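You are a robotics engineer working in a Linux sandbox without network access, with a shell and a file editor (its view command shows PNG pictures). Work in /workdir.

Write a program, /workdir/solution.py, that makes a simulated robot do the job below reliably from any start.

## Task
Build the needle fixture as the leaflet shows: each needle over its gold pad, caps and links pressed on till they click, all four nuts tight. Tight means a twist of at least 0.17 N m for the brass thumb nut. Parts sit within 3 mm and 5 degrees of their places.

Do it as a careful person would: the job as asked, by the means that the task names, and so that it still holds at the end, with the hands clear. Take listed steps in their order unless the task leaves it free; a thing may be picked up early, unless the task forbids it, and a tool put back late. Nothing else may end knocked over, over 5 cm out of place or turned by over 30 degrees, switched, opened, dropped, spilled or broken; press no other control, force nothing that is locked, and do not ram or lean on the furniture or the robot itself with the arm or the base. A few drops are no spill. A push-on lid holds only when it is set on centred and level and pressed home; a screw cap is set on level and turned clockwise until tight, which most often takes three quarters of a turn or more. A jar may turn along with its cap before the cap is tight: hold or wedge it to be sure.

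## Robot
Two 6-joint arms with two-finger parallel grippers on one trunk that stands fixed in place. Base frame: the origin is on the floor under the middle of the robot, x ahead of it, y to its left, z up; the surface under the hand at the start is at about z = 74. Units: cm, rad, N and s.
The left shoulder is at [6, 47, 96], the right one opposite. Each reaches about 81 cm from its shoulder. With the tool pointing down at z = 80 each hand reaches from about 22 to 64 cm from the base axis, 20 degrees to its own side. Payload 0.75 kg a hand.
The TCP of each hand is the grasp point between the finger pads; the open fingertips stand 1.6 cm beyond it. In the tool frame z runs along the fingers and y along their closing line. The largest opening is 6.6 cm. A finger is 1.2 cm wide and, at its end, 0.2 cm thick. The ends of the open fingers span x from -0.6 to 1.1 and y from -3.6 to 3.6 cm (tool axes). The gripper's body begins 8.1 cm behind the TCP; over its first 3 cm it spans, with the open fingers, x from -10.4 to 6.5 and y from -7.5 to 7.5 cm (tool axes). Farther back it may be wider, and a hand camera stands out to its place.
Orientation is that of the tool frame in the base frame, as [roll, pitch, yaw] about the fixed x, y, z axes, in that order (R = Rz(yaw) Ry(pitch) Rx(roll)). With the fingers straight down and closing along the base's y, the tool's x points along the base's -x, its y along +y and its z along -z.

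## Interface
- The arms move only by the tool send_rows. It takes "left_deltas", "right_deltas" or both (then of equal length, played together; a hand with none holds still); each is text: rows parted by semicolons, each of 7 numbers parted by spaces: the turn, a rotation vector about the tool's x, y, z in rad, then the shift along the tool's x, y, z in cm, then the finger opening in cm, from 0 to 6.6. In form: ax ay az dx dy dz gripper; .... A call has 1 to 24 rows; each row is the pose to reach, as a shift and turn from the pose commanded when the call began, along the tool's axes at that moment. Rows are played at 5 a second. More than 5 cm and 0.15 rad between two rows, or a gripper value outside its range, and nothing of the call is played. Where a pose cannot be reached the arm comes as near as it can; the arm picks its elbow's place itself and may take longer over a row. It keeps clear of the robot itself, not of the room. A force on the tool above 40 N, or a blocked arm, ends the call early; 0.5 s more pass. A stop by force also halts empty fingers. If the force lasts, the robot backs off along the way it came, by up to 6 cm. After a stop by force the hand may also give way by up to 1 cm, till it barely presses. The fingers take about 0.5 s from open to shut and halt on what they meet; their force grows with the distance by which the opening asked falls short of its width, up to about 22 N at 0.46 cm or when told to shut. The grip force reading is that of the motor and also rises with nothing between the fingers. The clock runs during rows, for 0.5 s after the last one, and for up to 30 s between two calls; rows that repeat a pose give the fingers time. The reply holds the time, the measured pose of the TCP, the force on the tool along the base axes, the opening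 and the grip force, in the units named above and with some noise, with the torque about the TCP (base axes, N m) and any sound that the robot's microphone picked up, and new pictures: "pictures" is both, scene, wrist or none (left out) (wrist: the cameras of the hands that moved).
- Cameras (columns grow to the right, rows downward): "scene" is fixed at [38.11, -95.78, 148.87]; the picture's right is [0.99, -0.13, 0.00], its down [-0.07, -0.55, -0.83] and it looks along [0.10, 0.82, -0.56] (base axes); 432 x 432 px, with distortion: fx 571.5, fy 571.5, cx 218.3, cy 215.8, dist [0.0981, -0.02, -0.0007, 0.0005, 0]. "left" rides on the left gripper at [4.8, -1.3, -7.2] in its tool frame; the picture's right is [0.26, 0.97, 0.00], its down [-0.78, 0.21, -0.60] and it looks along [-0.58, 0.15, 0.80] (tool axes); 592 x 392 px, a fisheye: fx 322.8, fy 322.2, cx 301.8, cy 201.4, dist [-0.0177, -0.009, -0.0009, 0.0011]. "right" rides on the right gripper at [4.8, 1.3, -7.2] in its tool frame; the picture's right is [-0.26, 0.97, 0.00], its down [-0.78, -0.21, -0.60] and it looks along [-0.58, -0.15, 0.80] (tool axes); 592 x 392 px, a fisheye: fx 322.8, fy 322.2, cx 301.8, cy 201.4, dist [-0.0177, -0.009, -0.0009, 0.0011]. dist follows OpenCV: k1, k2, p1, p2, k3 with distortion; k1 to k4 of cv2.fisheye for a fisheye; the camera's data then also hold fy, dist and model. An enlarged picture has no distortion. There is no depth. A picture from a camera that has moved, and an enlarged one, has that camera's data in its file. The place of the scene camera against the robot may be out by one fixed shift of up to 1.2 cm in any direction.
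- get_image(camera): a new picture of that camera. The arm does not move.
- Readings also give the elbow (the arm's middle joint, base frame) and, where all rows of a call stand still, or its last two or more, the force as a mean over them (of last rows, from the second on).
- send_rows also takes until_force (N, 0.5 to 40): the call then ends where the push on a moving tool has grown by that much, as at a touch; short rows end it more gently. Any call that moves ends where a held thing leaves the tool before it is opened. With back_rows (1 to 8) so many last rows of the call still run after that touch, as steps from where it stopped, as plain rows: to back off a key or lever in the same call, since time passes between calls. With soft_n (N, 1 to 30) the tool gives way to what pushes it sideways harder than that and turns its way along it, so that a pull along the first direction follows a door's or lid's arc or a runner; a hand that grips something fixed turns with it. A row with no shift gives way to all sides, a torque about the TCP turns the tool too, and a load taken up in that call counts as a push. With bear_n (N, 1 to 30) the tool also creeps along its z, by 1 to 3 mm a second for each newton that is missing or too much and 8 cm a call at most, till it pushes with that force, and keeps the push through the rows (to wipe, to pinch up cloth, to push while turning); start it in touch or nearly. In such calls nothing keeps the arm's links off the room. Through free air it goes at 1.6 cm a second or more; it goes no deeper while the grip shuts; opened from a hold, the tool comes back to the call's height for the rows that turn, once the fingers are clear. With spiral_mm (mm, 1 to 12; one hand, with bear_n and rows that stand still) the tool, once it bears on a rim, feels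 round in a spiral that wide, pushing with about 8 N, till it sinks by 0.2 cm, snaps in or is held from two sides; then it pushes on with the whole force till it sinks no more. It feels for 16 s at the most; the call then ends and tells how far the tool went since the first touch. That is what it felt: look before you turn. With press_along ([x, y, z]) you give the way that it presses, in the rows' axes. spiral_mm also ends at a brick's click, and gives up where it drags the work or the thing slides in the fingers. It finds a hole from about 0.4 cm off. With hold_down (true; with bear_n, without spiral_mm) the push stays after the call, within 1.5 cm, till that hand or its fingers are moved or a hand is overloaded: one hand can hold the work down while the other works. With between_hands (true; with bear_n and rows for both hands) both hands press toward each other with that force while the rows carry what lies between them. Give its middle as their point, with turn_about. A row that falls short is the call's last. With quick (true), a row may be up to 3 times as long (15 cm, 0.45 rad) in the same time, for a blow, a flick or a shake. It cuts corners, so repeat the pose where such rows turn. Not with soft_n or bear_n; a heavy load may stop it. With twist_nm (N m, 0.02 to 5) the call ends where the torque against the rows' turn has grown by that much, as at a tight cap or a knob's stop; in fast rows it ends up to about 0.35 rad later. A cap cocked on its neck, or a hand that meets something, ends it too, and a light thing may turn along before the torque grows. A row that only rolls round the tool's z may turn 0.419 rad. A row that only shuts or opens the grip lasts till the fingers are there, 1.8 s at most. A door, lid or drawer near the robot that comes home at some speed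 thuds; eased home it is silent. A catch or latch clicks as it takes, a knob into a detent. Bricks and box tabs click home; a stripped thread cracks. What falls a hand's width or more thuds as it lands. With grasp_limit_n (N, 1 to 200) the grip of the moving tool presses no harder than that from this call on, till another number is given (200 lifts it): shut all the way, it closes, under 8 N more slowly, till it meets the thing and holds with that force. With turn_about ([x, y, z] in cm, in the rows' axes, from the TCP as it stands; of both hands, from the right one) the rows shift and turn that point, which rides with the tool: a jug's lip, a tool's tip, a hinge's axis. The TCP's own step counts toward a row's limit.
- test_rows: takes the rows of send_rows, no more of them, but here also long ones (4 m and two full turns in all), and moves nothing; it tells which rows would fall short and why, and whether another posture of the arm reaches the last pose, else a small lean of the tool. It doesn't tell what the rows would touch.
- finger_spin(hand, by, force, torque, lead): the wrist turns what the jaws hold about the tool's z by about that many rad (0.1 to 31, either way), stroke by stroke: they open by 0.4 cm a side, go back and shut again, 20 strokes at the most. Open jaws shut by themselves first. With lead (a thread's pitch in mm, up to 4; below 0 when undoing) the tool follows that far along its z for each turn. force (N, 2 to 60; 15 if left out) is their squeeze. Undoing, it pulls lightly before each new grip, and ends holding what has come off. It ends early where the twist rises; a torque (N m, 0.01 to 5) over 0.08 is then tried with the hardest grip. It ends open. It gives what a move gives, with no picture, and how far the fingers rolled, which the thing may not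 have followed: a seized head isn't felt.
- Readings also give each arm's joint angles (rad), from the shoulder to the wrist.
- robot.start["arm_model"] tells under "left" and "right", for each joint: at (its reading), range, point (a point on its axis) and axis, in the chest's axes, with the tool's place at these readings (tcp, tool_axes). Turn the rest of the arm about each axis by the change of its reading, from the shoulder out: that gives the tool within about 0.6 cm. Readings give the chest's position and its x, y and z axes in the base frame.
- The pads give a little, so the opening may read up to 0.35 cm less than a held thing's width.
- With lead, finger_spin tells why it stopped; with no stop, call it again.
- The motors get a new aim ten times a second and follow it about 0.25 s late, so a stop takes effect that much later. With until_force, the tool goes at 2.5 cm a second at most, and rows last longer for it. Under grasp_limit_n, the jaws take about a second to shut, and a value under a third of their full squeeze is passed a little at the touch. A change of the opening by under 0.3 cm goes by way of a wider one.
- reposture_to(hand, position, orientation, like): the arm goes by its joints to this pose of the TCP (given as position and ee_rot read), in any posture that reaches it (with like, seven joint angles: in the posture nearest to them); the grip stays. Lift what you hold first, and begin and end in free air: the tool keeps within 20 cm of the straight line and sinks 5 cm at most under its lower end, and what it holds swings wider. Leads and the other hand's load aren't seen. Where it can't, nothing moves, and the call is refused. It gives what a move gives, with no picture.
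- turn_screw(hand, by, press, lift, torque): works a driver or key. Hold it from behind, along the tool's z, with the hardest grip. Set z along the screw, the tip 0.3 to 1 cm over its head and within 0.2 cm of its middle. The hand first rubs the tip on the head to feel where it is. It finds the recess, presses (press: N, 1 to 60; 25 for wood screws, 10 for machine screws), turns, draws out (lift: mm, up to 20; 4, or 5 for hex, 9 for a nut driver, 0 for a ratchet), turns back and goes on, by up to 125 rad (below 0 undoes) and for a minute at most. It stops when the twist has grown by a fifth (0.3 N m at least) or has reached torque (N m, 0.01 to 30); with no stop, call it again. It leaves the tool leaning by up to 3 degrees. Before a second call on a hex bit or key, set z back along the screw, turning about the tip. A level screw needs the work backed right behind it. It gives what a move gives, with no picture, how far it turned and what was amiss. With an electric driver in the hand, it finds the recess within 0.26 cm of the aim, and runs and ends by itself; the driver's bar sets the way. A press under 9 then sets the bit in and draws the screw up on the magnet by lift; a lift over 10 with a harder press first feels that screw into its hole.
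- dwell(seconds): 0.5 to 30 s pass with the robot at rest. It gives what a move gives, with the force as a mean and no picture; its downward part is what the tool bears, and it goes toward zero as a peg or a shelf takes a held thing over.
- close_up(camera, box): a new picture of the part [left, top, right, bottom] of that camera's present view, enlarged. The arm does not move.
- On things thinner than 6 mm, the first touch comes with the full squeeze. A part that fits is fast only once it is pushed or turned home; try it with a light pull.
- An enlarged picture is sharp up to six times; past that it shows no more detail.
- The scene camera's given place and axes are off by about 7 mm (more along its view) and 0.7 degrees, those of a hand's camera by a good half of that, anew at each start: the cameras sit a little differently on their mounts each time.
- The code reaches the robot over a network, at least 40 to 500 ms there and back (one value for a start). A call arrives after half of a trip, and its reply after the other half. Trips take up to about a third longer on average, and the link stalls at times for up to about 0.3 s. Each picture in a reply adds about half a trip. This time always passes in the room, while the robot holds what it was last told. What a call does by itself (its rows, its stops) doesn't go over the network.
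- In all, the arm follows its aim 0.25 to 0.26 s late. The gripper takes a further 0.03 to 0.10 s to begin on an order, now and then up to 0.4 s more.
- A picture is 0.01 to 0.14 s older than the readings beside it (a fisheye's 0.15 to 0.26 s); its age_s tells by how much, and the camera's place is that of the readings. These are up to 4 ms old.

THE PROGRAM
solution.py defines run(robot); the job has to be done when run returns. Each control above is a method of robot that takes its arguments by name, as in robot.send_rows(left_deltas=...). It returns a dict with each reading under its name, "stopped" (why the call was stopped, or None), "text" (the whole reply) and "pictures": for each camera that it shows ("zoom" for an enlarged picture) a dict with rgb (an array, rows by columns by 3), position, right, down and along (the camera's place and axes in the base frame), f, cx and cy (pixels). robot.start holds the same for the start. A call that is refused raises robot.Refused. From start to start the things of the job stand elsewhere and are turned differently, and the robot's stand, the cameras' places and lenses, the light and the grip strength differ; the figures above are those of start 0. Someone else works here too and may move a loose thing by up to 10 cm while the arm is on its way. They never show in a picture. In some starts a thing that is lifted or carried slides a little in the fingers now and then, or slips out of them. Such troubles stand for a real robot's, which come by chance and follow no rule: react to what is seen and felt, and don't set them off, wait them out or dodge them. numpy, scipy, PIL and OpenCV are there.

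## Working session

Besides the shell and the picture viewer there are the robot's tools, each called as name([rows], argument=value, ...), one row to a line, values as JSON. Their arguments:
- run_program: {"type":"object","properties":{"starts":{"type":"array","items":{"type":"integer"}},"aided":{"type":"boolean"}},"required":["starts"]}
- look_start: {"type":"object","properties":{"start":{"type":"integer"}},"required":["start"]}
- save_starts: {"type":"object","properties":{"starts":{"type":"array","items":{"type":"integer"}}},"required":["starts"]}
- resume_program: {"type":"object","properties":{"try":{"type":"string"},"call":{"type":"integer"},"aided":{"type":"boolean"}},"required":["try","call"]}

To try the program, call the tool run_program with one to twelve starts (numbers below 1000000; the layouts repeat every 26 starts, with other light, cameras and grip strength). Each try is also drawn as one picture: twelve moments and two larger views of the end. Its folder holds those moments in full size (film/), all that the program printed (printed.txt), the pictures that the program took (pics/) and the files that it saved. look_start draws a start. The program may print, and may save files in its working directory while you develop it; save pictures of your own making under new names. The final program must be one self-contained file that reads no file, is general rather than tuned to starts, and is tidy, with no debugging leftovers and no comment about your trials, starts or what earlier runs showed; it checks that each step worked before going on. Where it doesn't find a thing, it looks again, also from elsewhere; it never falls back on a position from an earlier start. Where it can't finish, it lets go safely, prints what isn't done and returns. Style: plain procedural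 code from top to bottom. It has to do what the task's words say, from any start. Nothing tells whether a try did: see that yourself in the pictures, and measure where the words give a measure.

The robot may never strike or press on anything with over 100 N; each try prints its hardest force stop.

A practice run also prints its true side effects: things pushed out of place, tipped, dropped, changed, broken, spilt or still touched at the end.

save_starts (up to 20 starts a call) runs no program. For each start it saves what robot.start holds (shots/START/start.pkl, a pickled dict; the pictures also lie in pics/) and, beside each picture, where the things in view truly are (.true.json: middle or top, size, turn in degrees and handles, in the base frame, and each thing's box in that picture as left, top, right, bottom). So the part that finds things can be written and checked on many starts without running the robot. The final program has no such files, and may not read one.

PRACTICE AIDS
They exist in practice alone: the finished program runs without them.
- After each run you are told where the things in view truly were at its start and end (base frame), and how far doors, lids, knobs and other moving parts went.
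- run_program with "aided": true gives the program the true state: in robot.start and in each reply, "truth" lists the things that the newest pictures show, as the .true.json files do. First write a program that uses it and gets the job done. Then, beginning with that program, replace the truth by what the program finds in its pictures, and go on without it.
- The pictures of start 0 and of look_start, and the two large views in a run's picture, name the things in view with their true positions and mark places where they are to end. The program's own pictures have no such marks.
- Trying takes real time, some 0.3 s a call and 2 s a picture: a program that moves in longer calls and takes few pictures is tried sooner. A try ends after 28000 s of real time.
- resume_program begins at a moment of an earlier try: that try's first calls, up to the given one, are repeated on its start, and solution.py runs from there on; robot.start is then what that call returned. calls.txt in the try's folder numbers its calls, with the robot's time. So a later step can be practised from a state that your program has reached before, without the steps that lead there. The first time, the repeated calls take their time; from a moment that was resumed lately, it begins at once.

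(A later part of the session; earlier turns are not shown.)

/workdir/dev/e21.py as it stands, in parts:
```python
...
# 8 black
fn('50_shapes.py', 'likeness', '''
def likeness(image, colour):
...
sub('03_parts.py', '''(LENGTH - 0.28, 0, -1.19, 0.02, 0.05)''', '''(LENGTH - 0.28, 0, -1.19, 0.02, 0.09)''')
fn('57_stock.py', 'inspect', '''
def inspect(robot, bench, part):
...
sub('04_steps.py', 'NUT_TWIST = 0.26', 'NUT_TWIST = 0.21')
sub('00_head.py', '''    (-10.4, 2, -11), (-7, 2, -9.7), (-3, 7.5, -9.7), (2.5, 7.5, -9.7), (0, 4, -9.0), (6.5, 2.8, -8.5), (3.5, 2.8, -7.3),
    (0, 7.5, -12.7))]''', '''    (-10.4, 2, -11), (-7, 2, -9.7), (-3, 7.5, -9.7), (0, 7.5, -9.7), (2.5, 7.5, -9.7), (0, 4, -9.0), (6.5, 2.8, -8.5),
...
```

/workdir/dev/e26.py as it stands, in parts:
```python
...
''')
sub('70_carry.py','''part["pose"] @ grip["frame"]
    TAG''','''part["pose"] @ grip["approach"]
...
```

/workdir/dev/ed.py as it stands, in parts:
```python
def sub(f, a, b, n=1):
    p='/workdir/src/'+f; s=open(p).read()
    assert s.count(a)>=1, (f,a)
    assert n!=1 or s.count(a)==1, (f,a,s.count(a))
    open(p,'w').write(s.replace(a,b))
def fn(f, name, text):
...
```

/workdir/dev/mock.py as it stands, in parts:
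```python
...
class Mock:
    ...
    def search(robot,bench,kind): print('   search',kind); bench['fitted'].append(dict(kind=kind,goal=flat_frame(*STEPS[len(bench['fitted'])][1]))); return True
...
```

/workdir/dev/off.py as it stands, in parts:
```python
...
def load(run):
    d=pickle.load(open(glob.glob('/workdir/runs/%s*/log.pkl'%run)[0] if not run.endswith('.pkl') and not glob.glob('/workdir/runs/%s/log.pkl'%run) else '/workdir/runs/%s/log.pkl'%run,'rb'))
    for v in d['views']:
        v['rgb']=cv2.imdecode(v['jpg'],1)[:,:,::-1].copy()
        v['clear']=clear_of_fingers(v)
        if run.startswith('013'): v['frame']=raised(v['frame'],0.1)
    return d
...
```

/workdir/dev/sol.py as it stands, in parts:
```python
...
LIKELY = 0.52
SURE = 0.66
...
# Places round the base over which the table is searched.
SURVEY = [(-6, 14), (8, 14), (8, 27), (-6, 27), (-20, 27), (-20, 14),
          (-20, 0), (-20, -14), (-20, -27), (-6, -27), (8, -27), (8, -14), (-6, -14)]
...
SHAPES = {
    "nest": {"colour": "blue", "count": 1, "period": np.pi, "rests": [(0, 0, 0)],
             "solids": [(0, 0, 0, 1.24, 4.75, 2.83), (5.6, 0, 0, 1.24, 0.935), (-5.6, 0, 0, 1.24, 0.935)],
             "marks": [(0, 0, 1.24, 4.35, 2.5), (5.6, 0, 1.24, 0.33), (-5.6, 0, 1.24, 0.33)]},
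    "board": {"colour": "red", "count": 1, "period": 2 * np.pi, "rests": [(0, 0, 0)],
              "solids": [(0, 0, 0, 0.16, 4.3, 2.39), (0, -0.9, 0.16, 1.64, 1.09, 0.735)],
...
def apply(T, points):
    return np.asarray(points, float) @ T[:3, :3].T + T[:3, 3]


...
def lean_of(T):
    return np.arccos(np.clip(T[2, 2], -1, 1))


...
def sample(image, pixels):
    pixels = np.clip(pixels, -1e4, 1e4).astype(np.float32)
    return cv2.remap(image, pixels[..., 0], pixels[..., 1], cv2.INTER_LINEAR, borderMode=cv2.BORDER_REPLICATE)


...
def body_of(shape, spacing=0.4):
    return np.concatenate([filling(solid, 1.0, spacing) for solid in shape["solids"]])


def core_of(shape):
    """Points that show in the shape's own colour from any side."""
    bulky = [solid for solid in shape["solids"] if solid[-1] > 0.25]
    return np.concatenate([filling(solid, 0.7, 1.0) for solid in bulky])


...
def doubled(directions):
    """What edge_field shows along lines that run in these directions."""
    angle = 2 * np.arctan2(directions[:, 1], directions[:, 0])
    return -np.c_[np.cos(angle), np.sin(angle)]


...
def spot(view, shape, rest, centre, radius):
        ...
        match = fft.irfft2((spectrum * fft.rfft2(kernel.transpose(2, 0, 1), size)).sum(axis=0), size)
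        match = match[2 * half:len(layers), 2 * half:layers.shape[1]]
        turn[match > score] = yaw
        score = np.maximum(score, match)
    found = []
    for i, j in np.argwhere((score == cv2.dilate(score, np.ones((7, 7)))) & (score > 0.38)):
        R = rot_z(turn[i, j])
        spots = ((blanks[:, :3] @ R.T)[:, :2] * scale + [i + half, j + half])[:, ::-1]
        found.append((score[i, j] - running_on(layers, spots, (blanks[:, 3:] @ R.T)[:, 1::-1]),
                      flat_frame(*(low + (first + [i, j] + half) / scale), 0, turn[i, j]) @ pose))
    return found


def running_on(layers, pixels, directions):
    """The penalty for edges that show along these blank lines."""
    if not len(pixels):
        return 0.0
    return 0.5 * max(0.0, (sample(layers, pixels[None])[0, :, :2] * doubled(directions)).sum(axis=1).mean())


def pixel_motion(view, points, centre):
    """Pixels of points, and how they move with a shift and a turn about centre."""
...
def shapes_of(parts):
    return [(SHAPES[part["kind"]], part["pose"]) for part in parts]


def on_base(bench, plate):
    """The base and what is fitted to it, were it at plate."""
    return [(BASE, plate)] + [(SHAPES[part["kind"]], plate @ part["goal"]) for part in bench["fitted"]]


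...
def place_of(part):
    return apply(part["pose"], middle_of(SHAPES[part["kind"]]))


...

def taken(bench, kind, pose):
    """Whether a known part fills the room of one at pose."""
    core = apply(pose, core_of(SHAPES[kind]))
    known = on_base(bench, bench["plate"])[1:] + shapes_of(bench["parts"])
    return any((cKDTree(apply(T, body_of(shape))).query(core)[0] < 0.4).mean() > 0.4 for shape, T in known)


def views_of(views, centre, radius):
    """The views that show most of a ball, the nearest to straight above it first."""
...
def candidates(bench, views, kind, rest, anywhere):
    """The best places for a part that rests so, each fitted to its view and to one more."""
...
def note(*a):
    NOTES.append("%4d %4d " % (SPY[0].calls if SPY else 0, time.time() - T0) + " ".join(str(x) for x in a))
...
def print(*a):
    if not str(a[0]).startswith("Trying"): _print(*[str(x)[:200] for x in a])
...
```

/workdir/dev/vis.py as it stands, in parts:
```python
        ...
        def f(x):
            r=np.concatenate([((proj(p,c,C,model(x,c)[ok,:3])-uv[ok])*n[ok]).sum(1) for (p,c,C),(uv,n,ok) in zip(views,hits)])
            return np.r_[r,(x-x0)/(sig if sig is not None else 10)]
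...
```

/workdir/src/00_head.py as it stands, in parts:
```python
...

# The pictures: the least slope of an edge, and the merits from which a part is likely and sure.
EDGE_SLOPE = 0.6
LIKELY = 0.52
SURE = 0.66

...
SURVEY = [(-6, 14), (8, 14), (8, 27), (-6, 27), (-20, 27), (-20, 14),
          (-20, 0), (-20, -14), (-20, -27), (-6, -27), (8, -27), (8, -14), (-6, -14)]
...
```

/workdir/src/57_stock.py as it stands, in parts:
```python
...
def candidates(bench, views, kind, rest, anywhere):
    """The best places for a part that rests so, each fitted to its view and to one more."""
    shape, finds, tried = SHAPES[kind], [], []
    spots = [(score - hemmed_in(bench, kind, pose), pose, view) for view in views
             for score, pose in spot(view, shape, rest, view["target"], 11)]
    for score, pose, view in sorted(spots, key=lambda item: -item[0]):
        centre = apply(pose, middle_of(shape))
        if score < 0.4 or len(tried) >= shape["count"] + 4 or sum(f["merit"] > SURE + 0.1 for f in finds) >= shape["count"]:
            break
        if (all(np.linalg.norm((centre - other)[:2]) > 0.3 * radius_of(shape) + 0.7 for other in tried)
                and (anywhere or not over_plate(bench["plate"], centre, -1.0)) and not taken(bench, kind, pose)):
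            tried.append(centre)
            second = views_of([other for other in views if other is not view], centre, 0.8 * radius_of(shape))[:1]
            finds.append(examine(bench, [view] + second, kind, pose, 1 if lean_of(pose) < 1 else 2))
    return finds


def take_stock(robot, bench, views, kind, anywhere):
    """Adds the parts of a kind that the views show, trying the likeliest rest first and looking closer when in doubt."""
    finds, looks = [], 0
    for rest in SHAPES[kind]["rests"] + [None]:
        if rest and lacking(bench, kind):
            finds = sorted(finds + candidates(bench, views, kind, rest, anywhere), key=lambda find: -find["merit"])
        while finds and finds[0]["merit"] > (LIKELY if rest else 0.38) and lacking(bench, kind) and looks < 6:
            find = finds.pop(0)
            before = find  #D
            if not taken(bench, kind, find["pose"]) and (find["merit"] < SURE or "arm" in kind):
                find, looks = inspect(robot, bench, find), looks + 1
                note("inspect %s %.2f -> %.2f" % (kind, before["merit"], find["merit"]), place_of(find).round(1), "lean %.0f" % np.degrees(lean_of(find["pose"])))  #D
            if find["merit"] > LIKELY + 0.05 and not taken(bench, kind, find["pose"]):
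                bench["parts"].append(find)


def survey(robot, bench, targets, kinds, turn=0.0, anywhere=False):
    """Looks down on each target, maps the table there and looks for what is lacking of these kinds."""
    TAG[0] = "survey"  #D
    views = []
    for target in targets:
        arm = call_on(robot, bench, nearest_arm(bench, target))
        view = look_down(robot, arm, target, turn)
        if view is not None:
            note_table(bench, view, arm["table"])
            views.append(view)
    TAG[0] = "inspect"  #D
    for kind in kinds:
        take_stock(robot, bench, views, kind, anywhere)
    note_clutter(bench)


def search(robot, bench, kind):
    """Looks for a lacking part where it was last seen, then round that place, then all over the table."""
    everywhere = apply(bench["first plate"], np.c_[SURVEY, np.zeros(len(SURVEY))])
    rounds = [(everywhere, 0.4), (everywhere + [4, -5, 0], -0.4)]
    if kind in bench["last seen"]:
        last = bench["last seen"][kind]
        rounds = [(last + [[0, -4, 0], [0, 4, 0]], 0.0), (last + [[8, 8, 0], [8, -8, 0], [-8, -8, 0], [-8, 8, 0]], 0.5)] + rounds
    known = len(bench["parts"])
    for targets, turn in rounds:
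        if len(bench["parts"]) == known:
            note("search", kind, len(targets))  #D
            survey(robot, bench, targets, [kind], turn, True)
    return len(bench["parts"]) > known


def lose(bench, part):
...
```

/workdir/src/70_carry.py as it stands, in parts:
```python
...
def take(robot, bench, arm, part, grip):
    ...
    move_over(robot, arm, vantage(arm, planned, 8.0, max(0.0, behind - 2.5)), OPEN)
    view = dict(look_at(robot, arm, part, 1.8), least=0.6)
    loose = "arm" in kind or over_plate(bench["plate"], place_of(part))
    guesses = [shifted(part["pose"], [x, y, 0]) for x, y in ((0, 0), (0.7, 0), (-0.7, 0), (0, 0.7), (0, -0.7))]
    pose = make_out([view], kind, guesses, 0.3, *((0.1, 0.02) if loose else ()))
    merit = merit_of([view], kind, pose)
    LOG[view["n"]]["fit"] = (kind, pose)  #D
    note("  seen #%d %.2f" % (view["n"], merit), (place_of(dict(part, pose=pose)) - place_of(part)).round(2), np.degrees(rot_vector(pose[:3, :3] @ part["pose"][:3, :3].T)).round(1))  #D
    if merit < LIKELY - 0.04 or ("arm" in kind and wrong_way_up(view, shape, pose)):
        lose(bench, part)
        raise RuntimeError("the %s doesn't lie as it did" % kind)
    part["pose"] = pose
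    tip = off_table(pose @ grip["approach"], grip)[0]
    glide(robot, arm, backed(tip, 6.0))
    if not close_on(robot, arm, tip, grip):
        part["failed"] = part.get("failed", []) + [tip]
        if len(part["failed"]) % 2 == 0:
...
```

View /workdir/pics/m.png

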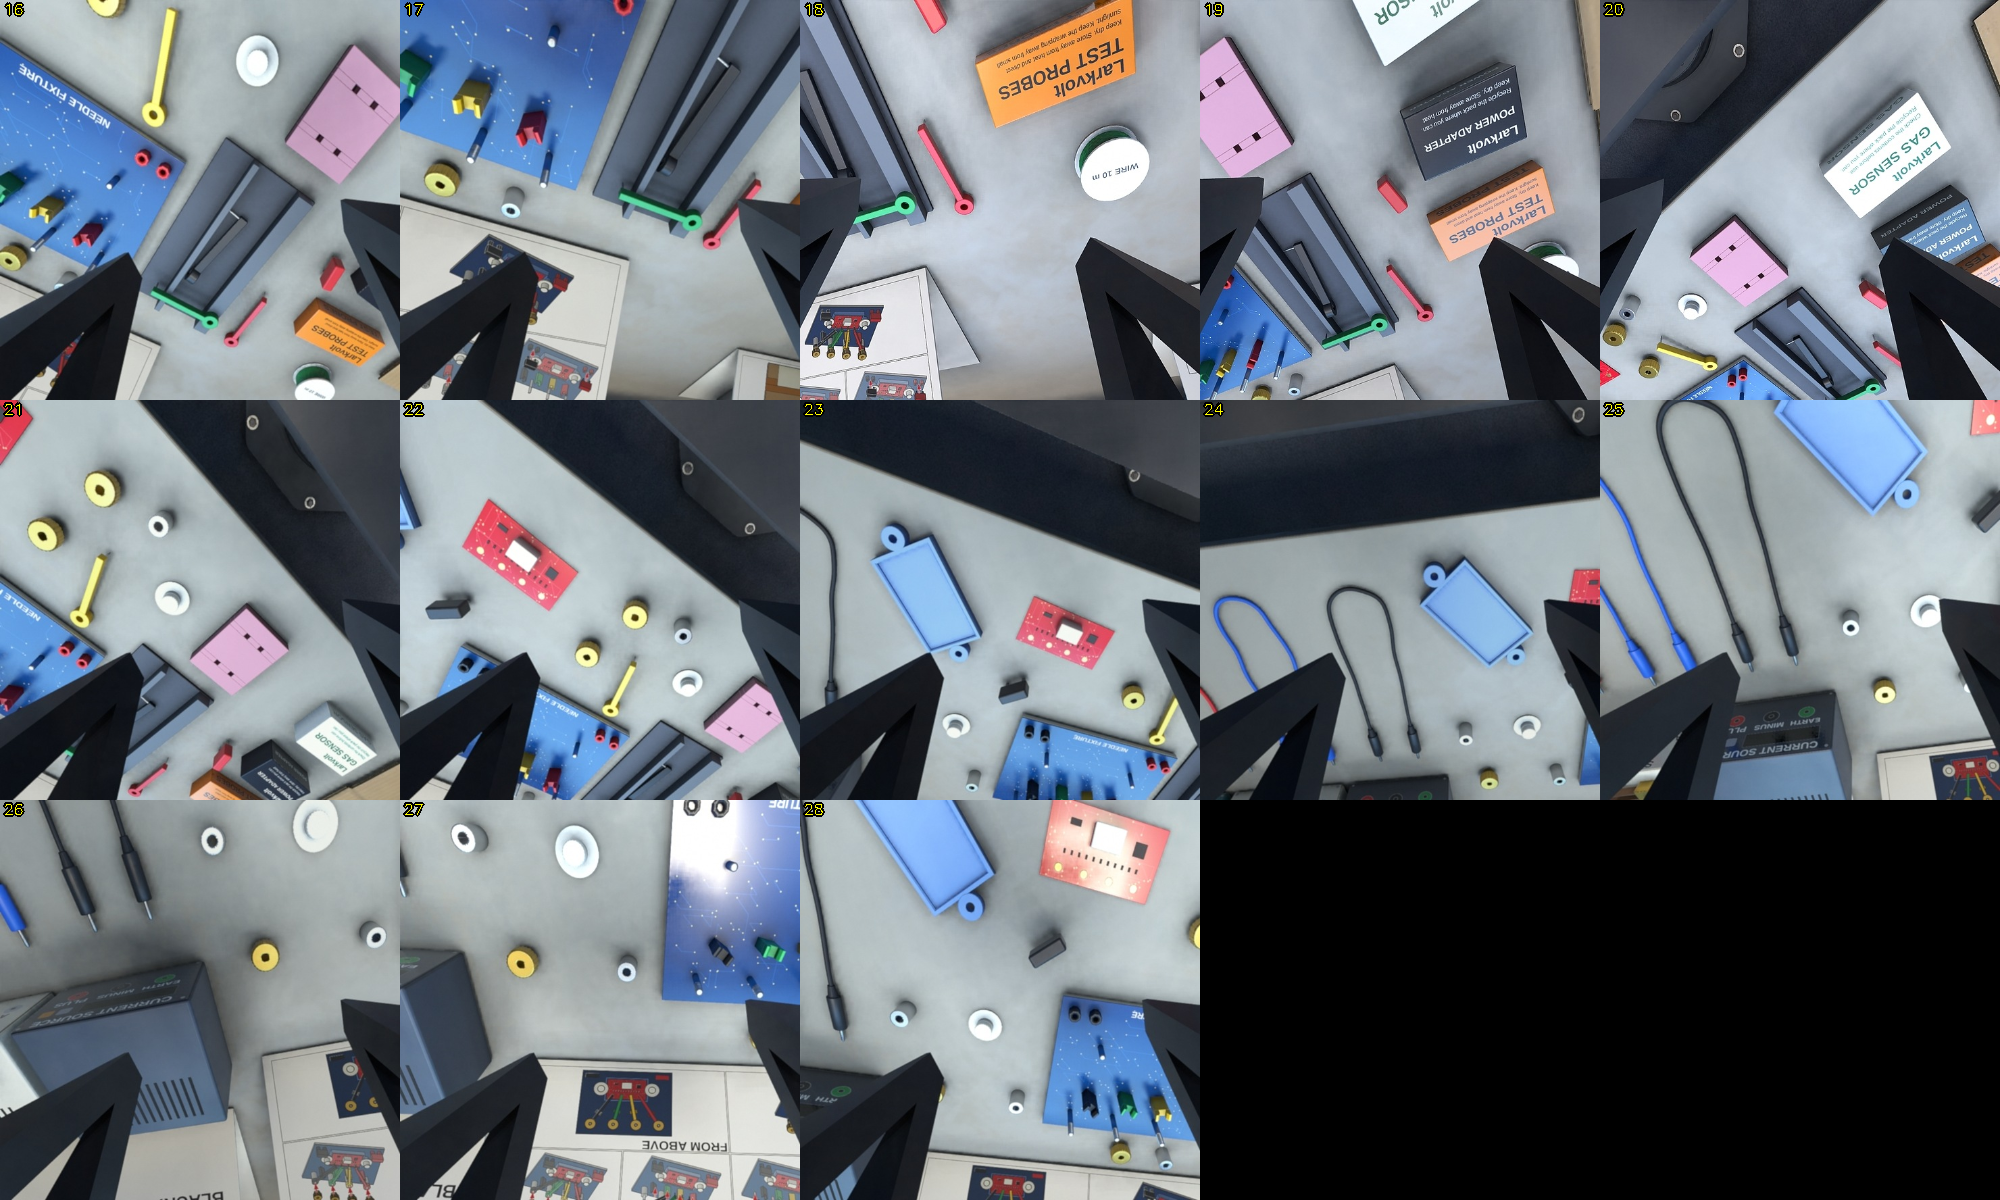

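```bash
cd /workdir/dev; cat > e27.py <<'E'
from ed import *
sub('00_head.py','SURVEY = [(-6, 14), (8, 14),','SURVEY = [(8, 0), (-6, 14), (8, 14),')
fn('50_shapes.py','running_on','''def running_on(layers, pixels, directions):
    """The penalty for edges of the shape's colour that show along these blank lines."""
    if not len(pixels):
        return 0.0
    seen = sample(layers, pixels[None])[0]
    coloured = np.clip(0.25 + 2.5 * (seen[:, 2] > -0.2).mean(), 0, 1)
    return 0.5 * coloured * max(0.0, (seen[:, :2] * doubled(directions)).sum(axis=1).mean())
''')
fn('57_stock.py','taken','''def taken(bench, kind, pose):
    """Whether a known part fills the room of one at pose, or has its ring where an arm's would be."""
    rings = [part["pose"] for part in bench["parts"] if "arm" in kind and part["kind"] not in ("nest", "board")]
    core = apply(pose, core_of(SHAPES[kind]))
    known = on_base(bench, bench["plate"])[1:] + shapes_of(bench["parts"])
    return (any(np.linalg.norm((ring - pose)[:2, 3]) < 1.2 for ring in rings)
            or any((cKDTree(apply(T, body_of(shape))).query(core)[0] < 0.4).mean() > 0.4 for shape, T in known))
''')
E
cat ed.py; python3 e27.py; ./build.sh; cat > w6.py <<'E'
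from off import *
import sol
sol.note=lambda *a:None
d=load('021_start17'); V=d['views']; bench=d['snap']['ready']
kind='black arm'; shape=SHAPES[kind]
S=[v for v in V if 'target' in v]
for v in S: v['target']=np.r_[v['target'][:2],74]
for rnd in (S[:13],S[13:26],S[26:39]):
  for rest in shape['rests']:
    t=time.time()
    F=candidates(bench,rnd,kind,rest,True)
    print(rest,'%.0fs'%(time.time()-t),[(round(float(f['merit']),2),place_of(f).round(0).astype(int).tolist(),int(np.degrees(lean_of(f['pose'])))) for f in F])
E
python3 w6.py
```

```text
def sub(f, a, b, n=1):
    p='/workdir/src/'+f; s=open(p).read()
    assert s.count(a)>=1, (f,a)
    assert n!=1 or s.count(a)==1, (f,a,s.count(a))
    open(p,'w').write(s.replace(a,b))
def fn(f, name, text):
    import re
    p='/workdir/src/'+f; s=open(p).read()
    m=re.search(r'^(@cache\n)?def %s\(.*?(?=\n\n\n|\Z)' % name, s, re.S|re.M)
    assert m, name
    new=text.strip('\n')
    end=m.end()
    if not new: s=s[:m.start()].rstrip('\n')+('\n\n\n' if not s[:m.start()].rstrip('\n').split('\n')[-1].startswith('# --') else '\n\n')+s[end:].lstrip('\n')
    else: s=s[:m.start()]+new+s[end:]
    open(p,'w').write(s.rstrip('\n')+'\n')
2455 solution.py
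(0, -0.16, 0) 9s [(0.43, [55, -1, 76], 3), (0.59, [53, 4, 76], 2), (0.14, [69, -34, 75], 14), (0.36, [65, -30, 76], 12), (0.25, [64, -8, 74], 37)]
(0, 0, 0.9) 9s [(0.31, [43, 2, 76], 35), (0.3, [40, -1, 75], 8), (0.19, [67, -30, 75], 33), (0.21, [71, -30, 73], 34), (0.48, [42, -14, 74], 7)]
(1.5707963267948966, 0.07, 0) 12s [(0.22, [51, 2, 76], 117), (0.4, [31, 18, 75], 108), (0.14, [39, 18, 74], 59), (0.32, [44, 1, 76], 72), (0.46, [49, -1, 75], 91)]
(0, -0.55, 0) 10s [(0.39, [56, 6, 75], 14), (-0.05, [72, -26, 75], 37), (0.29, [40, -1, 75], 15), (0.26, [70, -34, 76], 5), (0.26, [42, 2, 77], 47)]
(0, -0.16, 0) 10s [(0.31, [56, -1, 76], 5), (0.58, [53, 4, 76], 1), (0.14, [70, -33, 75], 11), (0.35, [66, -30, 75], 31), (0.12, [31, 19, 73], 10)]
(0, 0, 0.9) 9s [(0.38, [55, 7, 75], 9), (0.23, [66, -30, 75], 21), (0.17, [70, -33, 75], 11), (0.23, [49, -1, 75], 10), (0.31, [69, -30, 76], 5)]
(1.5707963267948966, 0.07, 0) 11s [(0.34, [51, 0, 77], 75), (0.29, [44, 2, 76], 64), (0.33, [58, -49, 76], 112), (0.36, [31, 17, 75], 107), (0.36, [43, -23, 75], 108)]
(0, -0.55, 0) 9s [(0.34, [54, 5, 77], 9), (0.37, [38, -12, 75], 12), (0.15, [70, -25, 76], 41), (0.22, [50, -2, 76], 28), (0.28, [70, -33, 75], 4)]
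(0, -0.16, 0) 9s [(0.28, [56, -1, 76], 5), (0.25, [43, 3, 74], 19), (0.2, [66, -30, 75], 20), (0.27, [49, -1, 75], 7), (0.25, [72, -31, 76], 39)]
(0, 0, 0.9) 9s [(0.28, [43, 3, 75], 26), (-0.05, [40, 0, 73], 5), (0.36, [66, -30, 75], 34), (0.24, [70, -35, 75], 28), (0.16, [55, 0, 76], 34)]
(1.5707963267948966, 0.07, 0) 10s [(0.45, [53, -2, 75], 98), (-0.44, [44, 3, 72], 103), (0.24, [52, 2, 76], 105), (0.32, [43, -10, 75], 102), (0.31, [44, -23, 75], 124)]
(0, -0.55, 0) 10s [(0.26, [43, 2, 77], 51), (0.07, [55, 0, 76], 48), (0.37, [67, -9, 75], 27), (0.05, [42, 5, 77], 76), (0.01, [58, -10, 73], 6)]
```

```bash
cd /workdir/dev; cat > e28.py <<'E'
from ed import *
sub('57_stock.py','''        if score < 0.4 or len(tried) >= shape["count"] + 4 or sum(f["merit"] > SURE + 0.1 for f in finds) >= shape["count"]:
            break''','''        enough = sum(find["merit"] > SURE + 0.1 for find in finds) >= shape["count"]
        if enough or score < 0.4 or len(tried) >= shape["count"] + (9 if anywhere else 4):
            break''')
sub('57_stock.py','def take_stock(robot, bench, views, kind, anywhere):','def take_stock(robot, bench, views, kind, anywhere, least):')
sub('57_stock.py','if find["merit"] > LIKELY + 0.05 and not taken','if find["merit"] > least and not taken')
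sub('57_stock.py','def survey(robot, bench, targets, kinds, turn=0.0, anywhere=False):','def survey(robot, bench, targets, kinds, turn=0.0, anywhere=False, least=LIKELY + 0.05):')
sub('57_stock.py','take_stock(robot, bench, views, kind, anywhere)\n','take_stock(robot, bench, views, kind, anywhere, least)\n')
sub('57_stock.py','''    """Looks for a lacking part where it was last seen, then round that place, then all over the table."""''','''    """Looks for a lacking part where it was last seen, round that place, and all over the table; at last a faint one will do."""''')
sub('57_stock.py','''            survey(robot, bench, targets, [kind], turn, True)
''','''            survey(robot, bench, targets, [kind], turn, True, LIKELY + (0.05 if turn >= 0 else -0.07))
''')
sub('70_carry.py','if merit < LIKELY - 0.04 or (','if merit < min(LIKELY, part.get("merit", 1.0) - 0.06) - 0.04 or (')
E
python3 e28.py; ./build.sh; python3 w6.py 2>&1 | cut -c1-330 | grep '^(1.57'
```

```text
2456 solution.py
(1.5707963267948966, 0.07, 0) 16s [(0.23, [51, 2, 76], 68), (0.36, [31, 18, 75], 107), (0.28, [41, 18, 75], 100), (0.32, [44, 1, 76], 71), (0.46, [49, -1, 75], 90), (0.24, [52, -2, 76], 99), (0.3, [41, 17, 75], 95), (0.24, [44, -10, 7
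(1.5707963267948966, 0.07, 0) 15s [(0.23, [51, -1, 78], 98), (0.3, [44, 2, 76], 65), (0.33, [58, -49, 76], 112), (0.36, [30, 17, 75], 69), (0.36, [44, -23, 75], 108), (0.43, [41, 18, 77], 78), (0.11, [48, 16, 74], 98), (-0.06, [53, -1
(1.5707963267948966, 0.07, 0) 18s [(0.34, [53, -2, 75], 95), (-0.24, [44, 3, 73], 106), (0.26, [52, 2, 76], 105), (0.31, [42, -10, 75], 77), (0.22, [43, -23, 74], 55), (-0.06, [44, -3, 73], 83), (0.22, [59, -51, 74], 60), (0.5, [49, -
```

```bash
cd /workdir/dev; cat > e29.py <<'E'
from ed import *
fn('57_stock.py','search','''def search(robot, bench, kind):
    """Looks for a lacking part where it was last seen, round that place, and all over the table; at last a faint one will do."""
    everywhere = apply(bench["first plate"], np.c_[SURVEY, np.zeros(len(SURVEY))])
    rounds = [(everywhere, 0.4, FOUND), (everywhere + [4, -5, 0], -0.4, FAINT)]
    if kind in bench["last seen"]:
        last = bench["last seen"][kind]
        rounds = [(last + [[0, -4, 0], [0, 4, 0]], 0.0, FOUND),
                  (last + [[8, 8, 0], [8, -8, 0], [-8, -8, 0], [-8, 8, 0]], 0.5, FOUND)] + rounds
    known = len(bench["parts"])
    for targets, turn, least in rounds:
        if len(bench["parts"]) == known:
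            note("search", kind, len(targets))  #D
            survey(robot, bench, targets, [kind], turn, True, least)
    return len(bench["parts"]) > known
''')
sub('57_stock.py','least=LIKELY + 0.05):','least=FOUND):')
sub('00_head.py','''# The pictures: the least slope of an edge, and the merits from which a part is likely and sure.
EDGE_SLOPE = 0.6
LIKELY = 0.52
''','''# The pictures: the least slope of an edge, and the merits from which a part is faint, likely, found and sure.
EDGE_SLOPE = 0.6
FAINT = 0.45
LIKELY = 0.52
FOUND = 0.57
''')
E
python3 e29.py; ./build.sh; grep -n "FOUND\|FAINT" ../src/*.py | cut -c1-150; timeout 500 python3 mock.py 5 | tail -4
```

```text
2459 solution.py
../src/00_head.py:38:FAINT = 0.45
../src/00_head.py:40:FOUND = 0.57
../src/57_stock.py:118:def survey(robot, bench, targets, kinds, turn=0.0, anywhere=False, least=FOUND):
../src/57_stock.py:137:    rounds = [(everywhere, 0.4, FOUND), (everywhere + [4, -5, 0], -0.4, FAINT)]
../src/57_stock.py:140:        rounds = [(last + [[0, -4, 0], [0, 4, 0]], 0.0, FOUND),
../src/57_stock.py:141:                  (last + [[8, 8, 0], [8, -8, 0], [-8, -8, 0], [-8, 8, 0]], 0.5, FOUND)] + rounds
== 5
fitted 18 sim time 1591 calls 665
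cpu 112
```

run_program(starts=[2,6,7,8,10,11,14,17], aided=true)

```text
start 2: the program ran to its end; ended at 1430 s after 605 calls; force stops 5, the hardest at 40 N; side effects: none; picture: runs/022_start2/film.png
truly, at the start (base frame, cm): fixture base middle [60.5, -6.5, 76.5], turned -90.0 degrees; board nest middle [44.4, -7.3, 74.6], turned 6.0 degrees; red test board middle [39.6, -17.5, 74.8], turned -75.0 degrees; steel pillar middle [48.3, -32.1, 75.2], turned 167.0 degrees; red needle arm middle [45.6, 1.0, 74.5], turned -51.0 degrees; steel pillar middle [71.2, -22.1, 75.2], turned 89.0 degrees; yellow needle arm middle [52.6, 11.8, 75.9], turned 0.0 degrees; steel pillar middle [45.9, -18.3, 75.2], turned 9.0 degrees; green needle arm middle [38.1, 20.0, 74.5], turned 87.0 degrees; steel pillar middle [73.4, -29.0, 75.2], turned -160.0 degrees; black needle arm middle [60.2, 10.2, 75.6], turned -69.0 degrees; white retaining cap middle [49.5, 20.1, 74.8], turned 27.0 degrees; white retaining cap middle [62.6, -29.7, 74.8], turned 1.0 degrees; brass thumb nut middle [58.4, -24.6, 75.0], turned -124.0 degrees; brass thumb nut middle [47.5, -22.5, 75.0], turned 121.0 degrees; brass thumb nut middle [65.7, -22.5, 75.0], turned -163.0 degrees
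truly, at the end (base frame, cm): fixture base middle [45.5, -18.2, 76.5], turned -114.0 degrees; board nest middle [42.8, -16.9, 75.7], turned 66.0 degrees; red test board middle [42.9, -16.9, 76.9], turned -114.0 degrees; steel pillar middle [51.2, -18.2, 76.3], turned 173.0 degrees; red needle arm middle [45.6, 1.0, 74.5], turned -51.0 degrees; steel pillar middle [49.3, -22.5, 76.3], turned 64.0 degrees; yellow needle arm middle [52.6, 11.8, 75.9], turned 0.0 degrees; steel pillar middle [53.2, -13.7, 76.3], turned -121.0 degrees; green needle arm middle [38.1, 20.0, 74.5], turned 87.0 degrees; steel pillar middle [73.4, -29.0, 75.2], turned -160.0 degrees; black needle arm middle [60.2, 10.2, 75.6], turned -69.0 degrees; white retaining cap middle [40.5, -22.1, 77.2], turned -13.0 degrees; white retaining cap middle [45.0, -11.9, 77.2], turned 97.0 degrees; brass thumb nut middle [57.7, -29.8, 75.0], turned 17.0 degrees; brass thumb nut middle [53.0, -32.9, 75.0], turned 69.0 degrees; brass thumb nut middle [65.7, -22.5, 75.0], turned -163.0 degrees
Not done: pillar, red arm, yellow arm, green arm, black arm, nut, nut, nut, nut
troubles 24 cpu 220 wall 2029 MB 185

start 6: the program ran to its end; ended at 1553 s after 659 calls; force stops 1, the hardest at 48 N; side effects: none; picture: runs/022_start6/film.png
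truly, at the start (base frame, cm): fixture base middle [55.5, 8.5, 76.5], turned -90.0 degrees; board nest middle [38.0, 14.4, 74.6], turned -90.0 degrees; red test board middle [57.0, -9.2, 74.8], turned -76.0 degrees; steel pillar middle [49.2, -11.4, 75.2], turned 150.0 degrees; red needle arm middle [56.6, 25.5, 75.9], turned -154.0 degrees; steel pillar middle [41.8, -14.9, 75.2], turned -49.0 degrees; yellow needle arm middle [49.1, 26.6, 75.9], turned 11.0 degrees; steel pillar middle [56.3, -18.5, 75.2], turned -108.0 degrees; green needle arm middle [64.0, 36.1, 75.6], turned 172.0 degrees; steel pillar middle [32.0, -4.9, 75.2], turned -46.0 degrees; black needle arm middle [37.7, 18.7, 75.1], turned -52.0 degrees; white retaining cap middle [43.9, -0.9, 74.8], turned -23.0 degrees; white retaining cap middle [38.0, -6.4, 74.8], turned 113.0 degrees; brass thumb nut middle [50.4, -16.1, 75.0], turned 121.0 degrees; brass thumb nut middle [36.7, -16.1, 75.0], turned -173.0 degrees; brass thumb nut middle [36.3, 2.1, 75.0], turned -124.0 degrees
truly, at the end (base frame, cm): fixture base middle [37.8, -10.2, 76.5], turned -97.0 degrees; board nest middle [34.9, -9.7, 75.7], turned 83.0 degrees; red test board middle [34.9, -9.7, 76.9], turned -97.0 degrees; steel pillar middle [31.6, -27.6, 75.2], turned 10.0 degrees; red needle arm middle [56.6, 25.5, 75.9], turned -154.0 degrees; steel pillar middle [49.7, -30.0, 75.2], turned -37.0 degrees; yellow needle arm middle [49.1, 26.6, 75.9], turned 11.0 degrees; steel pillar middle [56.3, -18.5, 75.2], turned -108.0 degrees; green needle arm middle [64.0, 36.1, 75.6], turned 172.0 degrees; steel pillar middle [32.0, 4.6, 75.2], turned 147.0 degrees; black needle arm middle [33.4, 10.8, 74.5], turned 161.0 degrees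; white retaining cap middle [34.1, -15.3, 77.2], turned -101.0 degrees; white retaining cap middle [35.5, -4.2, 77.2], turned 129.0 degrees; brass thumb nut middle [52.3, -17.5, 75.0], turned 164.0 degrees; brass thumb nut middle [36.9, -24.4, 75.0], turned -24.0 degrees; brass thumb nut middle [31.6, -22.9, 75.0], turned 34.0 degrees
Stopped: no black link is to be found
Not done: black link, pillar, pillar, pillar, pillar, red arm, yellow arm, green arm, black arm, nut, nut, nut, nut
troubles 3 cpu 287 wall 2352 MB 219

start 7: the program ran to its end; ended at 2329 s after 1014 calls; force stops 9, the hardest at 40 N; side effects: none; picture: runs/022_start7/film.png
truly, at the start (base frame, cm): fixture base middle [55.5, -1.5, 76.5], turned -90.0 degrees; board nest middle [41.9, -1.2, 74.6], turned -92.0 degrees; red test board middle [39.8, -13.8, 74.8], turned 161.0 degrees; steel pillar middle [32.2, -19.7, 75.2], turned 161.0 degrees; red needle arm middle [64.6, 26.3, 74.5], turned -168.0 degrees; steel pillar middle [34.3, -2.7, 75.2], turned 156.0 degrees; yellow needle arm middle [48.2, 24.4, 74.5], turned -79.0 degrees; steel pillar middle [59.5, -22.3, 75.2], turned 77.0 degrees; green needle arm middle [46.5, 4.4, 74.6], turned 95.0 degrees; steel pillar middle [51.7, -23.5, 75.2], turned 172.0 degrees; black needle arm middle [52.2, 16.3, 75.9], turned 0.0 degrees; white retaining cap middle [35.0, 4.3, 74.8], turned 25.0 degrees; white retaining cap middle [37.5, -27.5, 74.8], turned -10.0 degrees; brass thumb nut middle [70.6, -23.2, 75.0], turned 35.0 degrees; brass thumb nut middle [65.2, -16.3, 75.0], turned -112.0 degrees; brass thumb nut middle [44.0, -28.6, 75.0], turned 45.0 degrees
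truly, at the end (base frame, cm): fixture base middle [43.2, -13.8, 76.5], turned -108.0 degrees; board nest middle [40.4, -12.9, 75.7], turned -108.0 degrees; red test board middle [40.4, -12.9, 76.9], turned -108.0 degrees; steel pillar middle [49.0, -13.1, 76.3], turned 126.0 degrees; red needle arm middle [46.9, -9.4, 77.3], turned -75.0 degrees; steel pillar middle [47.5, -17.6, 76.3], turned 109.0 degrees; yellow needle arm middle [45.9, -12.8, 77.3], turned -96.0 degrees; steel pillar middle [46.0, -22.2, 76.3], turned -87.0 degrees; green needle arm middle [44.9, -16.1, 77.3], turned -120.0 degrees; steel pillar middle [50.4, -8.5, 76.3], turned 170.0 degrees; black needle arm middle [43.7, -19.5, 77.3], turned -140.0 degrees; white retaining cap middle [38.7, -18.2, 77.2], turned 128.0 degrees; white retaining cap middle [42.1, -7.6, 77.2], turned 16.0 degrees; brass thumb nut middle [70.6, -23.2, 75.0], turned 35.0 degrees; brass thumb nut middle [47.5, -17.7, 79.4], turned -73.0 degrees; brass thumb nut middle [48.9, -13.1, 79.4], turned 6.0 degrees
Not done: nut
troubles 26 cpu 294 wall 3563 MB 190

start 8: the program ran to its end; ended at 1558 s after 717 calls; force stops 20, the hardest at 48 N; side effects: none; picture: runs/022_start8/film.png
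truly, at the start (base frame, cm): fixture base middle [55.5, -1.5, 76.5], turned -90.0 degrees; board nest middle [41.5, 3.7, 74.6], turned -87.0 degrees; red test board middle [40.8, -11.3, 74.8], turned -98.0 degrees; steel pillar middle [52.2, -22.3, 75.2], turned 131.0 degrees; red needle arm middle [68.5, 26.4, 74.5], turned -63.0 degrees; steel pillar middle [63.9, -16.2, 75.2], turned -117.0 degrees; yellow needle arm middle [43.0, 9.0, 75.4], turned 30.0 degrees; steel pillar middle [56.7, -23.1, 75.2], turned -38.0 degrees; green needle arm middle [60.9, 14.6, 76.0], turned -9.0 degrees; steel pillar middle [46.7, -16.7, 75.2], turned -160.0 degrees; black needle arm middle [52.2, 16.3, 75.9], turned 0.0 degrees; white retaining cap middle [32.7, 4.4, 74.8], turned -107.0 degrees; white retaining cap middle [33.7, -2.8, 74.8], turned -24.0 degrees; brass thumb nut middle [41.9, -24.6, 75.0], turned 7.0 degrees; brass thumb nut middle [34.1, -11.8, 75.0], turned -51.0 degrees; brass thumb nut middle [56.3, -17.5, 75.0], turned -170.0 degrees
truly, at the end (base frame, cm): fixture base middle [40.5, -13.1, 76.5], turned -112.0 degrees; board nest middle [37.8, -11.9, 75.7], turned -112.0 degrees; red test board middle [37.9, -11.9, 76.9], turned -112.0 degrees; steel pillar middle [50.5, -20.1, 74.7], turned -102.0 degrees; red needle arm middle [68.5, 26.4, 74.5], turned -63.0 degrees; steel pillar middle [63.3, -24.0, 74.7], turned 169.0 degrees; yellow needle arm middle [37.3, 12.2, 74.6], turned -3.0 degrees; steel pillar middle [46.3, -12.7, 76.3], turned -13.0 degrees; green needle arm middle [60.9, 14.6, 76.0], turned -9.0 degrees; steel pillar middle [48.1, -8.3, 76.3], turned -120.0 degrees; black needle arm middle [52.2, 16.3, 75.9], turned 0.0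 degrees; white retaining cap middle [35.7, -17.1, 77.2], turned 21.0 degrees; white retaining cap middle [39.9, -6.7, 77.2], turned 115.0 degrees; brass thumb nut middle [32.2, -0.4, 75.0], turned 81.0 degrees; brass thumb nut middle [53.4, -28.1, 75.0], turned 9.0 degrees; brass thumb nut middle [40.2, -28.4, 75.0], turned 81.0 degrees
Not done: pillar, pillar, red arm, yellow arm, green arm, black arm, nut, nut, nut, nut
troubles 25 cpu 281 wall 2457 MB 183

start 10: the program ran to its end; ended at 1967 s after 862 calls; force stops 0; side effects: none; picture: runs/022_start10/film.png
truly, at the start (base frame, cm): fixture base middle [55.5, -1.5, 76.5], turned -90.0 degrees; board nest middle [41.4, 3.6, 74.6], turned -91.0 degrees; red test board middle [42.2, -10.0, 74.8], turned -80.0 degrees; steel pillar middle [30.5, -18.4, 75.2], turned 81.0 degrees; red needle arm middle [55.4, 19.6, 75.9], turned 179.0 degrees; steel pillar middle [38.9, -26.9, 75.2], turned 159.0 degrees; yellow needle arm middle [47.6, 16.8, 75.9], turned 0.0 degrees; steel pillar middle [56.0, -22.3, 75.2], turned -57.0 degrees; green needle arm middle [61.7, 21.9, 75.6], turned 125.0 degrees; steel pillar middle [50.9, -17.1, 75.2], turned -136.0 degrees; black needle arm middle [51.3, 18.9, 75.9], turned -175.0 degrees; white retaining cap middle [35.0, 0.5, 74.8], turned -90.0 degrees; white retaining cap middle [31.8, 6.0, 74.8], turned -115.0 degrees; brass thumb nut middle [34.8, -5.7, 75.0], turned -3.0 degrees; brass thumb nut middle [61.1, -19.4, 75.0], turned 42.0 degrees; brass thumb nut middle [39.6, -21.3, 75.0], turned -21.0 degrees
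truly, at the end (base frame, cm): fixture base middle [41.3, -14.8, 76.5], turned -111.0 degrees; board nest middle [38.5, -13.7, 75.7], turned -112.0 degrees; red test board middle [38.6, -13.6, 76.9], turned -112.0 degrees; steel pillar middle [43.5, -23.4, 76.3], turned 45.0 degrees; red needle arm middle [45.2, -10.7, 77.3], turned -79.0 degrees; steel pillar middle [45.2, -18.9, 76.3], turned 153.0 degrees; yellow needle arm middle [44.0, -13.9, 77.3], turned -99.0 degrees; steel pillar middle [48.8, -9.9, 76.3], turned -27.0 degrees; green needle arm middle [42.7, -17.2, 77.3], turned -123.0 degrees; steel pillar middle [47.0, -14.4, 76.3], turned -46.0 degrees; black needle arm middle [41.4, -20.5, 77.3], turned -144.0 degrees; white retaining cap middle [40.5, -8.5, 77.2], turned -127.0 degrees; white retaining cap middle [36.4, -18.9, 77.2], turned -137.0 degrees; brass thumb nut middle [48.7, -10.0, 79.4], turned 36.0 degrees; brass thumb nut middle [43.5, -23.4, 79.4], turned 27.0 degrees; brass thumb nut middle [47.0, -14.4, 79.4], turned 21.0 degrees
The fixture is built.
troubles 3 cpu 217 wall 3203 MB 188

start 11: the program ran to its end; ended at 2010 s after 981 calls; force stops 0; side effects: none; picture: runs/022_start11/film.png
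truly, at the start (base frame, cm): fixture base middle [55.5, 3.5, 76.5], turned -90.0 degrees; board nest middle [41.5, 8.7, 74.6], turned -87.0 degrees; red test board middle [41.7, -4.0, 74.8], turned -87.0 degrees; steel pillar middle [55.6, -19.7, 75.2], turned 10.0 degrees; red needle arm middle [48.5, 20.7, 75.9], turned -26.0 degrees; steel pillar middle [32.6, -12.6, 75.2], turned 136.0 degrees; yellow needle arm middle [43.3, 30.2, 74.5], turned -82.0 degrees; steel pillar middle [47.1, -20.3, 75.2], turned 72.0 degrees; green needle arm middle [62.8, 19.3, 75.9], turned -28.0 degrees; steel pillar middle [66.2, -11.0, 75.2], turned -12.0 degrees; black needle arm middle [35.3, 8.1, 74.5], turned -165.0 degrees; white retaining cap middle [37.6, -19.1, 74.8], turned -72.0 degrees; white retaining cap middle [30.6, 7.4, 74.8], turned 84.0 degrees; brass thumb nut middle [33.8, -6.9, 75.0], turned -179.0 degrees; brass thumb nut middle [48.0, -14.7, 75.0], turned -74.0 degrees; brass thumb nut middle [60.9, -11.3, 75.0], turned -160.0 degrees
truly, at the end (base frame, cm): fixture base middle [38.4, -10.6, 76.5], turned -92.0 degrees; board nest middle [35.5, -10.5, 75.7], turned -92.0 degrees; red test board middle [35.5, -10.5, 76.9], turned -92.0 degrees; steel pillar middle [43.7, -8.4, 76.3], turned 171.0 degrees; red needle arm middle [40.8, -5.4, 77.3], turned -60.0 degrees; steel pillar middle [43.9, -3.6, 76.3], turned 155.0 degrees; yellow needle arm middle [40.7, -8.9, 77.3], turned -80.0 degrees; steel pillar middle [43.5, -13.2, 76.3], turned -111.0 degrees; green needle arm middle [40.5, -12.4, 77.3], turned -104.0 degrees; steel pillar middle [43.3, -18.0, 76.3], turned 95.0 degrees; black needle arm middle [40.3, -15.9, 77.3], turned -125.0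 degrees; white retaining cap middle [35.6, -4.9, 77.2], turned 166.0 degrees; white retaining cap middle [35.2, -16.1, 77.2], turned 54.0 degrees; brass thumb nut middle [43.5, -13.2, 79.4], turned 161.0 degrees; brass thumb nut middle [43.9, -3.6, 79.4], turned -101.0 degrees; brass thumb nut middle [43.3, -18.0, 79.4], turned -134.0 degrees
The fixture is built.
troubles 1 cpu 237 wall 3510 MB 193

start 14: the program ran to its end; ended at 1888 s after 830 calls; force stops 0; side effects: none; picture: runs/022_start14/film.png
truly, at the start (base frame, cm): fixture base middle [55.5, -1.5, 76.5], turned -90.0 degrees; board nest middle [41.5, 3.7, 74.6], turned -87.0 degrees; red test board middle [40.5, -14.2, 74.8], turned -97.0 degrees; steel pillar middle [54.3, -17.5, 75.2], turned 88.0 degrees; red needle arm middle [56.8, 16.3, 75.9], turned 0.0 degrees; steel pillar middle [37.2, -29.2, 75.2], turned -48.0 degrees; yellow needle arm middle [39.2, -1.3, 75.1], turned 13.0 degrees; steel pillar middle [48.8, -17.4, 75.2], turned -80.0 degrees; green needle arm middle [64.8, 25.3, 74.5], turned 168.0 degrees; steel pillar middle [68.7, -17.6, 75.2], turned 170.0 degrees; black needle arm middle [51.0, 18.0, 75.9], turned 144.0 degrees; white retaining cap middle [33.3, 3.6, 74.8], turned 29.0 degrees; white retaining cap middle [35.2, 11.2, 74.8], turned 89.0 degrees; brass thumb nut middle [44.2, -24.9, 75.0], turned 130.0 degrees; brass thumb nut middle [31.9, -2.7, 75.0], turned -167.0 degrees; brass thumb nut middle [33.3, -18.0, 75.0], turned -26.0 degrees
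truly, at the end (base frame, cm): fixture base middle [43.2, -16.7, 76.5], turned -99.0 degrees; board nest middle [40.3, -16.2, 75.7], turned -99.0 degrees; red test board middle [40.3, -16.2, 76.9], turned -99.0 degrees; steel pillar middle [48.8, -15.1, 76.3], turned 65.0 degrees; red needle arm middle [46.2, -11.8, 77.3], turned -66.0 degrees; steel pillar middle [49.5, -10.4, 76.3], turned 18.0 degrees; yellow needle arm middle [45.6, -15.3, 77.3], turned -87.0 degrees; steel pillar middle [48.0, -19.8, 76.3], turned -42.0 degrees; green needle arm middle [45.1, -18.7, 77.3], turned -111.0 degrees; steel pillar middle [47.3, -24.6, 76.3], turned -152.0 degrees; black needle arm middle [44.5, -22.2, 77.3], turned -131.0 degrees; white retaining cap middle [41.1, -10.7, 77.2], turned 141.0 degrees; white retaining cap middle [39.4, -21.8, 77.2], turned -127.0 degrees; brass thumb nut middle [49.5, -10.4, 79.4], turned 89.0 degrees; brass thumb nut middle [48.7, -15.1, 79.4], turned 154.0 degrees; brass thumb nut middle [48.0, -19.9, 79.4], turned 1.0 degrees
The fixture is built.
troubles 0 cpu 201 wall 3081 MB 189

start 17: the program ran to its end; ended at 1793 s after 791 calls; force stops 0; side effects: none; picture: runs/022_start17/film.png
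truly, at the start (base frame, cm): fixture base middle [50.5, -16.5, 76.5], turned -90.0 degrees; board nest middle [32.7, -38.2, 74.6], turned -142.0 degrees; red test board middle [32.3, -25.2, 74.8], turned -95.0 degrees; steel pillar middle [61.2, -11.1, 75.2], turned 3.0 degrees; red needle arm middle [55.0, 7.8, 74.5], turned -85.0 degrees; steel pillar middle [46.8, -40.7, 75.2], turned -167.0 degrees; yellow needle arm middle [37.9, -11.1, 74.5], turned -78.0 degrees; steel pillar middle [28.8, -10.2, 75.2], turned -93.0 degrees; green needle arm middle [55.8, 0.6, 75.9], turned -1.0 degrees; steel pillar middle [55.3, -29.6, 75.2], turned -99.0 degrees; black needle arm middle [48.8, -0.7, 75.1], turned 172.0 degrees; white retaining cap middle [47.3, -33.4, 74.8], turned -19.0 degrees; white retaining cap middle [33.5, -5.6, 74.8], turned -83.0 degrees; brass thumb nut middle [30.1, -14.7, 75.0], turned -169.0 degrees; brass thumb nut middle [36.2, -16.1, 75.0], turned 134.0 degrees; brass thumb nut middle [55.2, -38.5, 75.0], turned 80.0 degrees
truly, at the end (base frame, cm): fixture base middle [46.3, -19.6, 76.5], turned -102.0 degrees; board nest middle [43.4, -18.9, 75.7], turned -102.0 degrees; red test board middle [43.5, -18.9, 76.9], turned -102.0 degrees; steel pillar middle [50.0, -27.6, 76.3], turned -84.0 degrees; red needle arm middle [49.5, -14.9, 77.3], turned -69.0 degrees; steel pillar middle [51.9, -18.3, 76.3], turned 165.0 degrees; yellow needle arm middle [48.8, -18.3, 77.3], turned -90.0 degrees; steel pillar middle [50.9, -23.0, 76.3], turned 149.0 degrees; green needle arm middle [48.1, -21.7, 77.3], turned -114.0 degrees; steel pillar middle [52.9, -13.5, 76.3], turned -68.0 degrees; black needle arm middle [48.8, -0.7, 75.1],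 turned 172.0 degrees; white retaining cap middle [42.2, -24.4, 77.2], turned -1.0 degrees; white retaining cap middle [44.5, -13.5, 77.2], turned 10.0 degrees; brass thumb nut middle [30.1, -14.7, 75.0], turned -169.0 degrees; brass thumb nut middle [36.2, -16.1, 75.0], turned 134.0 degrees; brass thumb nut middle [55.2, -38.5, 75.0], turned 80.0 degrees
Stopped: no black arm is to be found
Not done: black arm, nut, nut, nut, nut
troubles 5 cpu 485 wall 2819 MB 202
```

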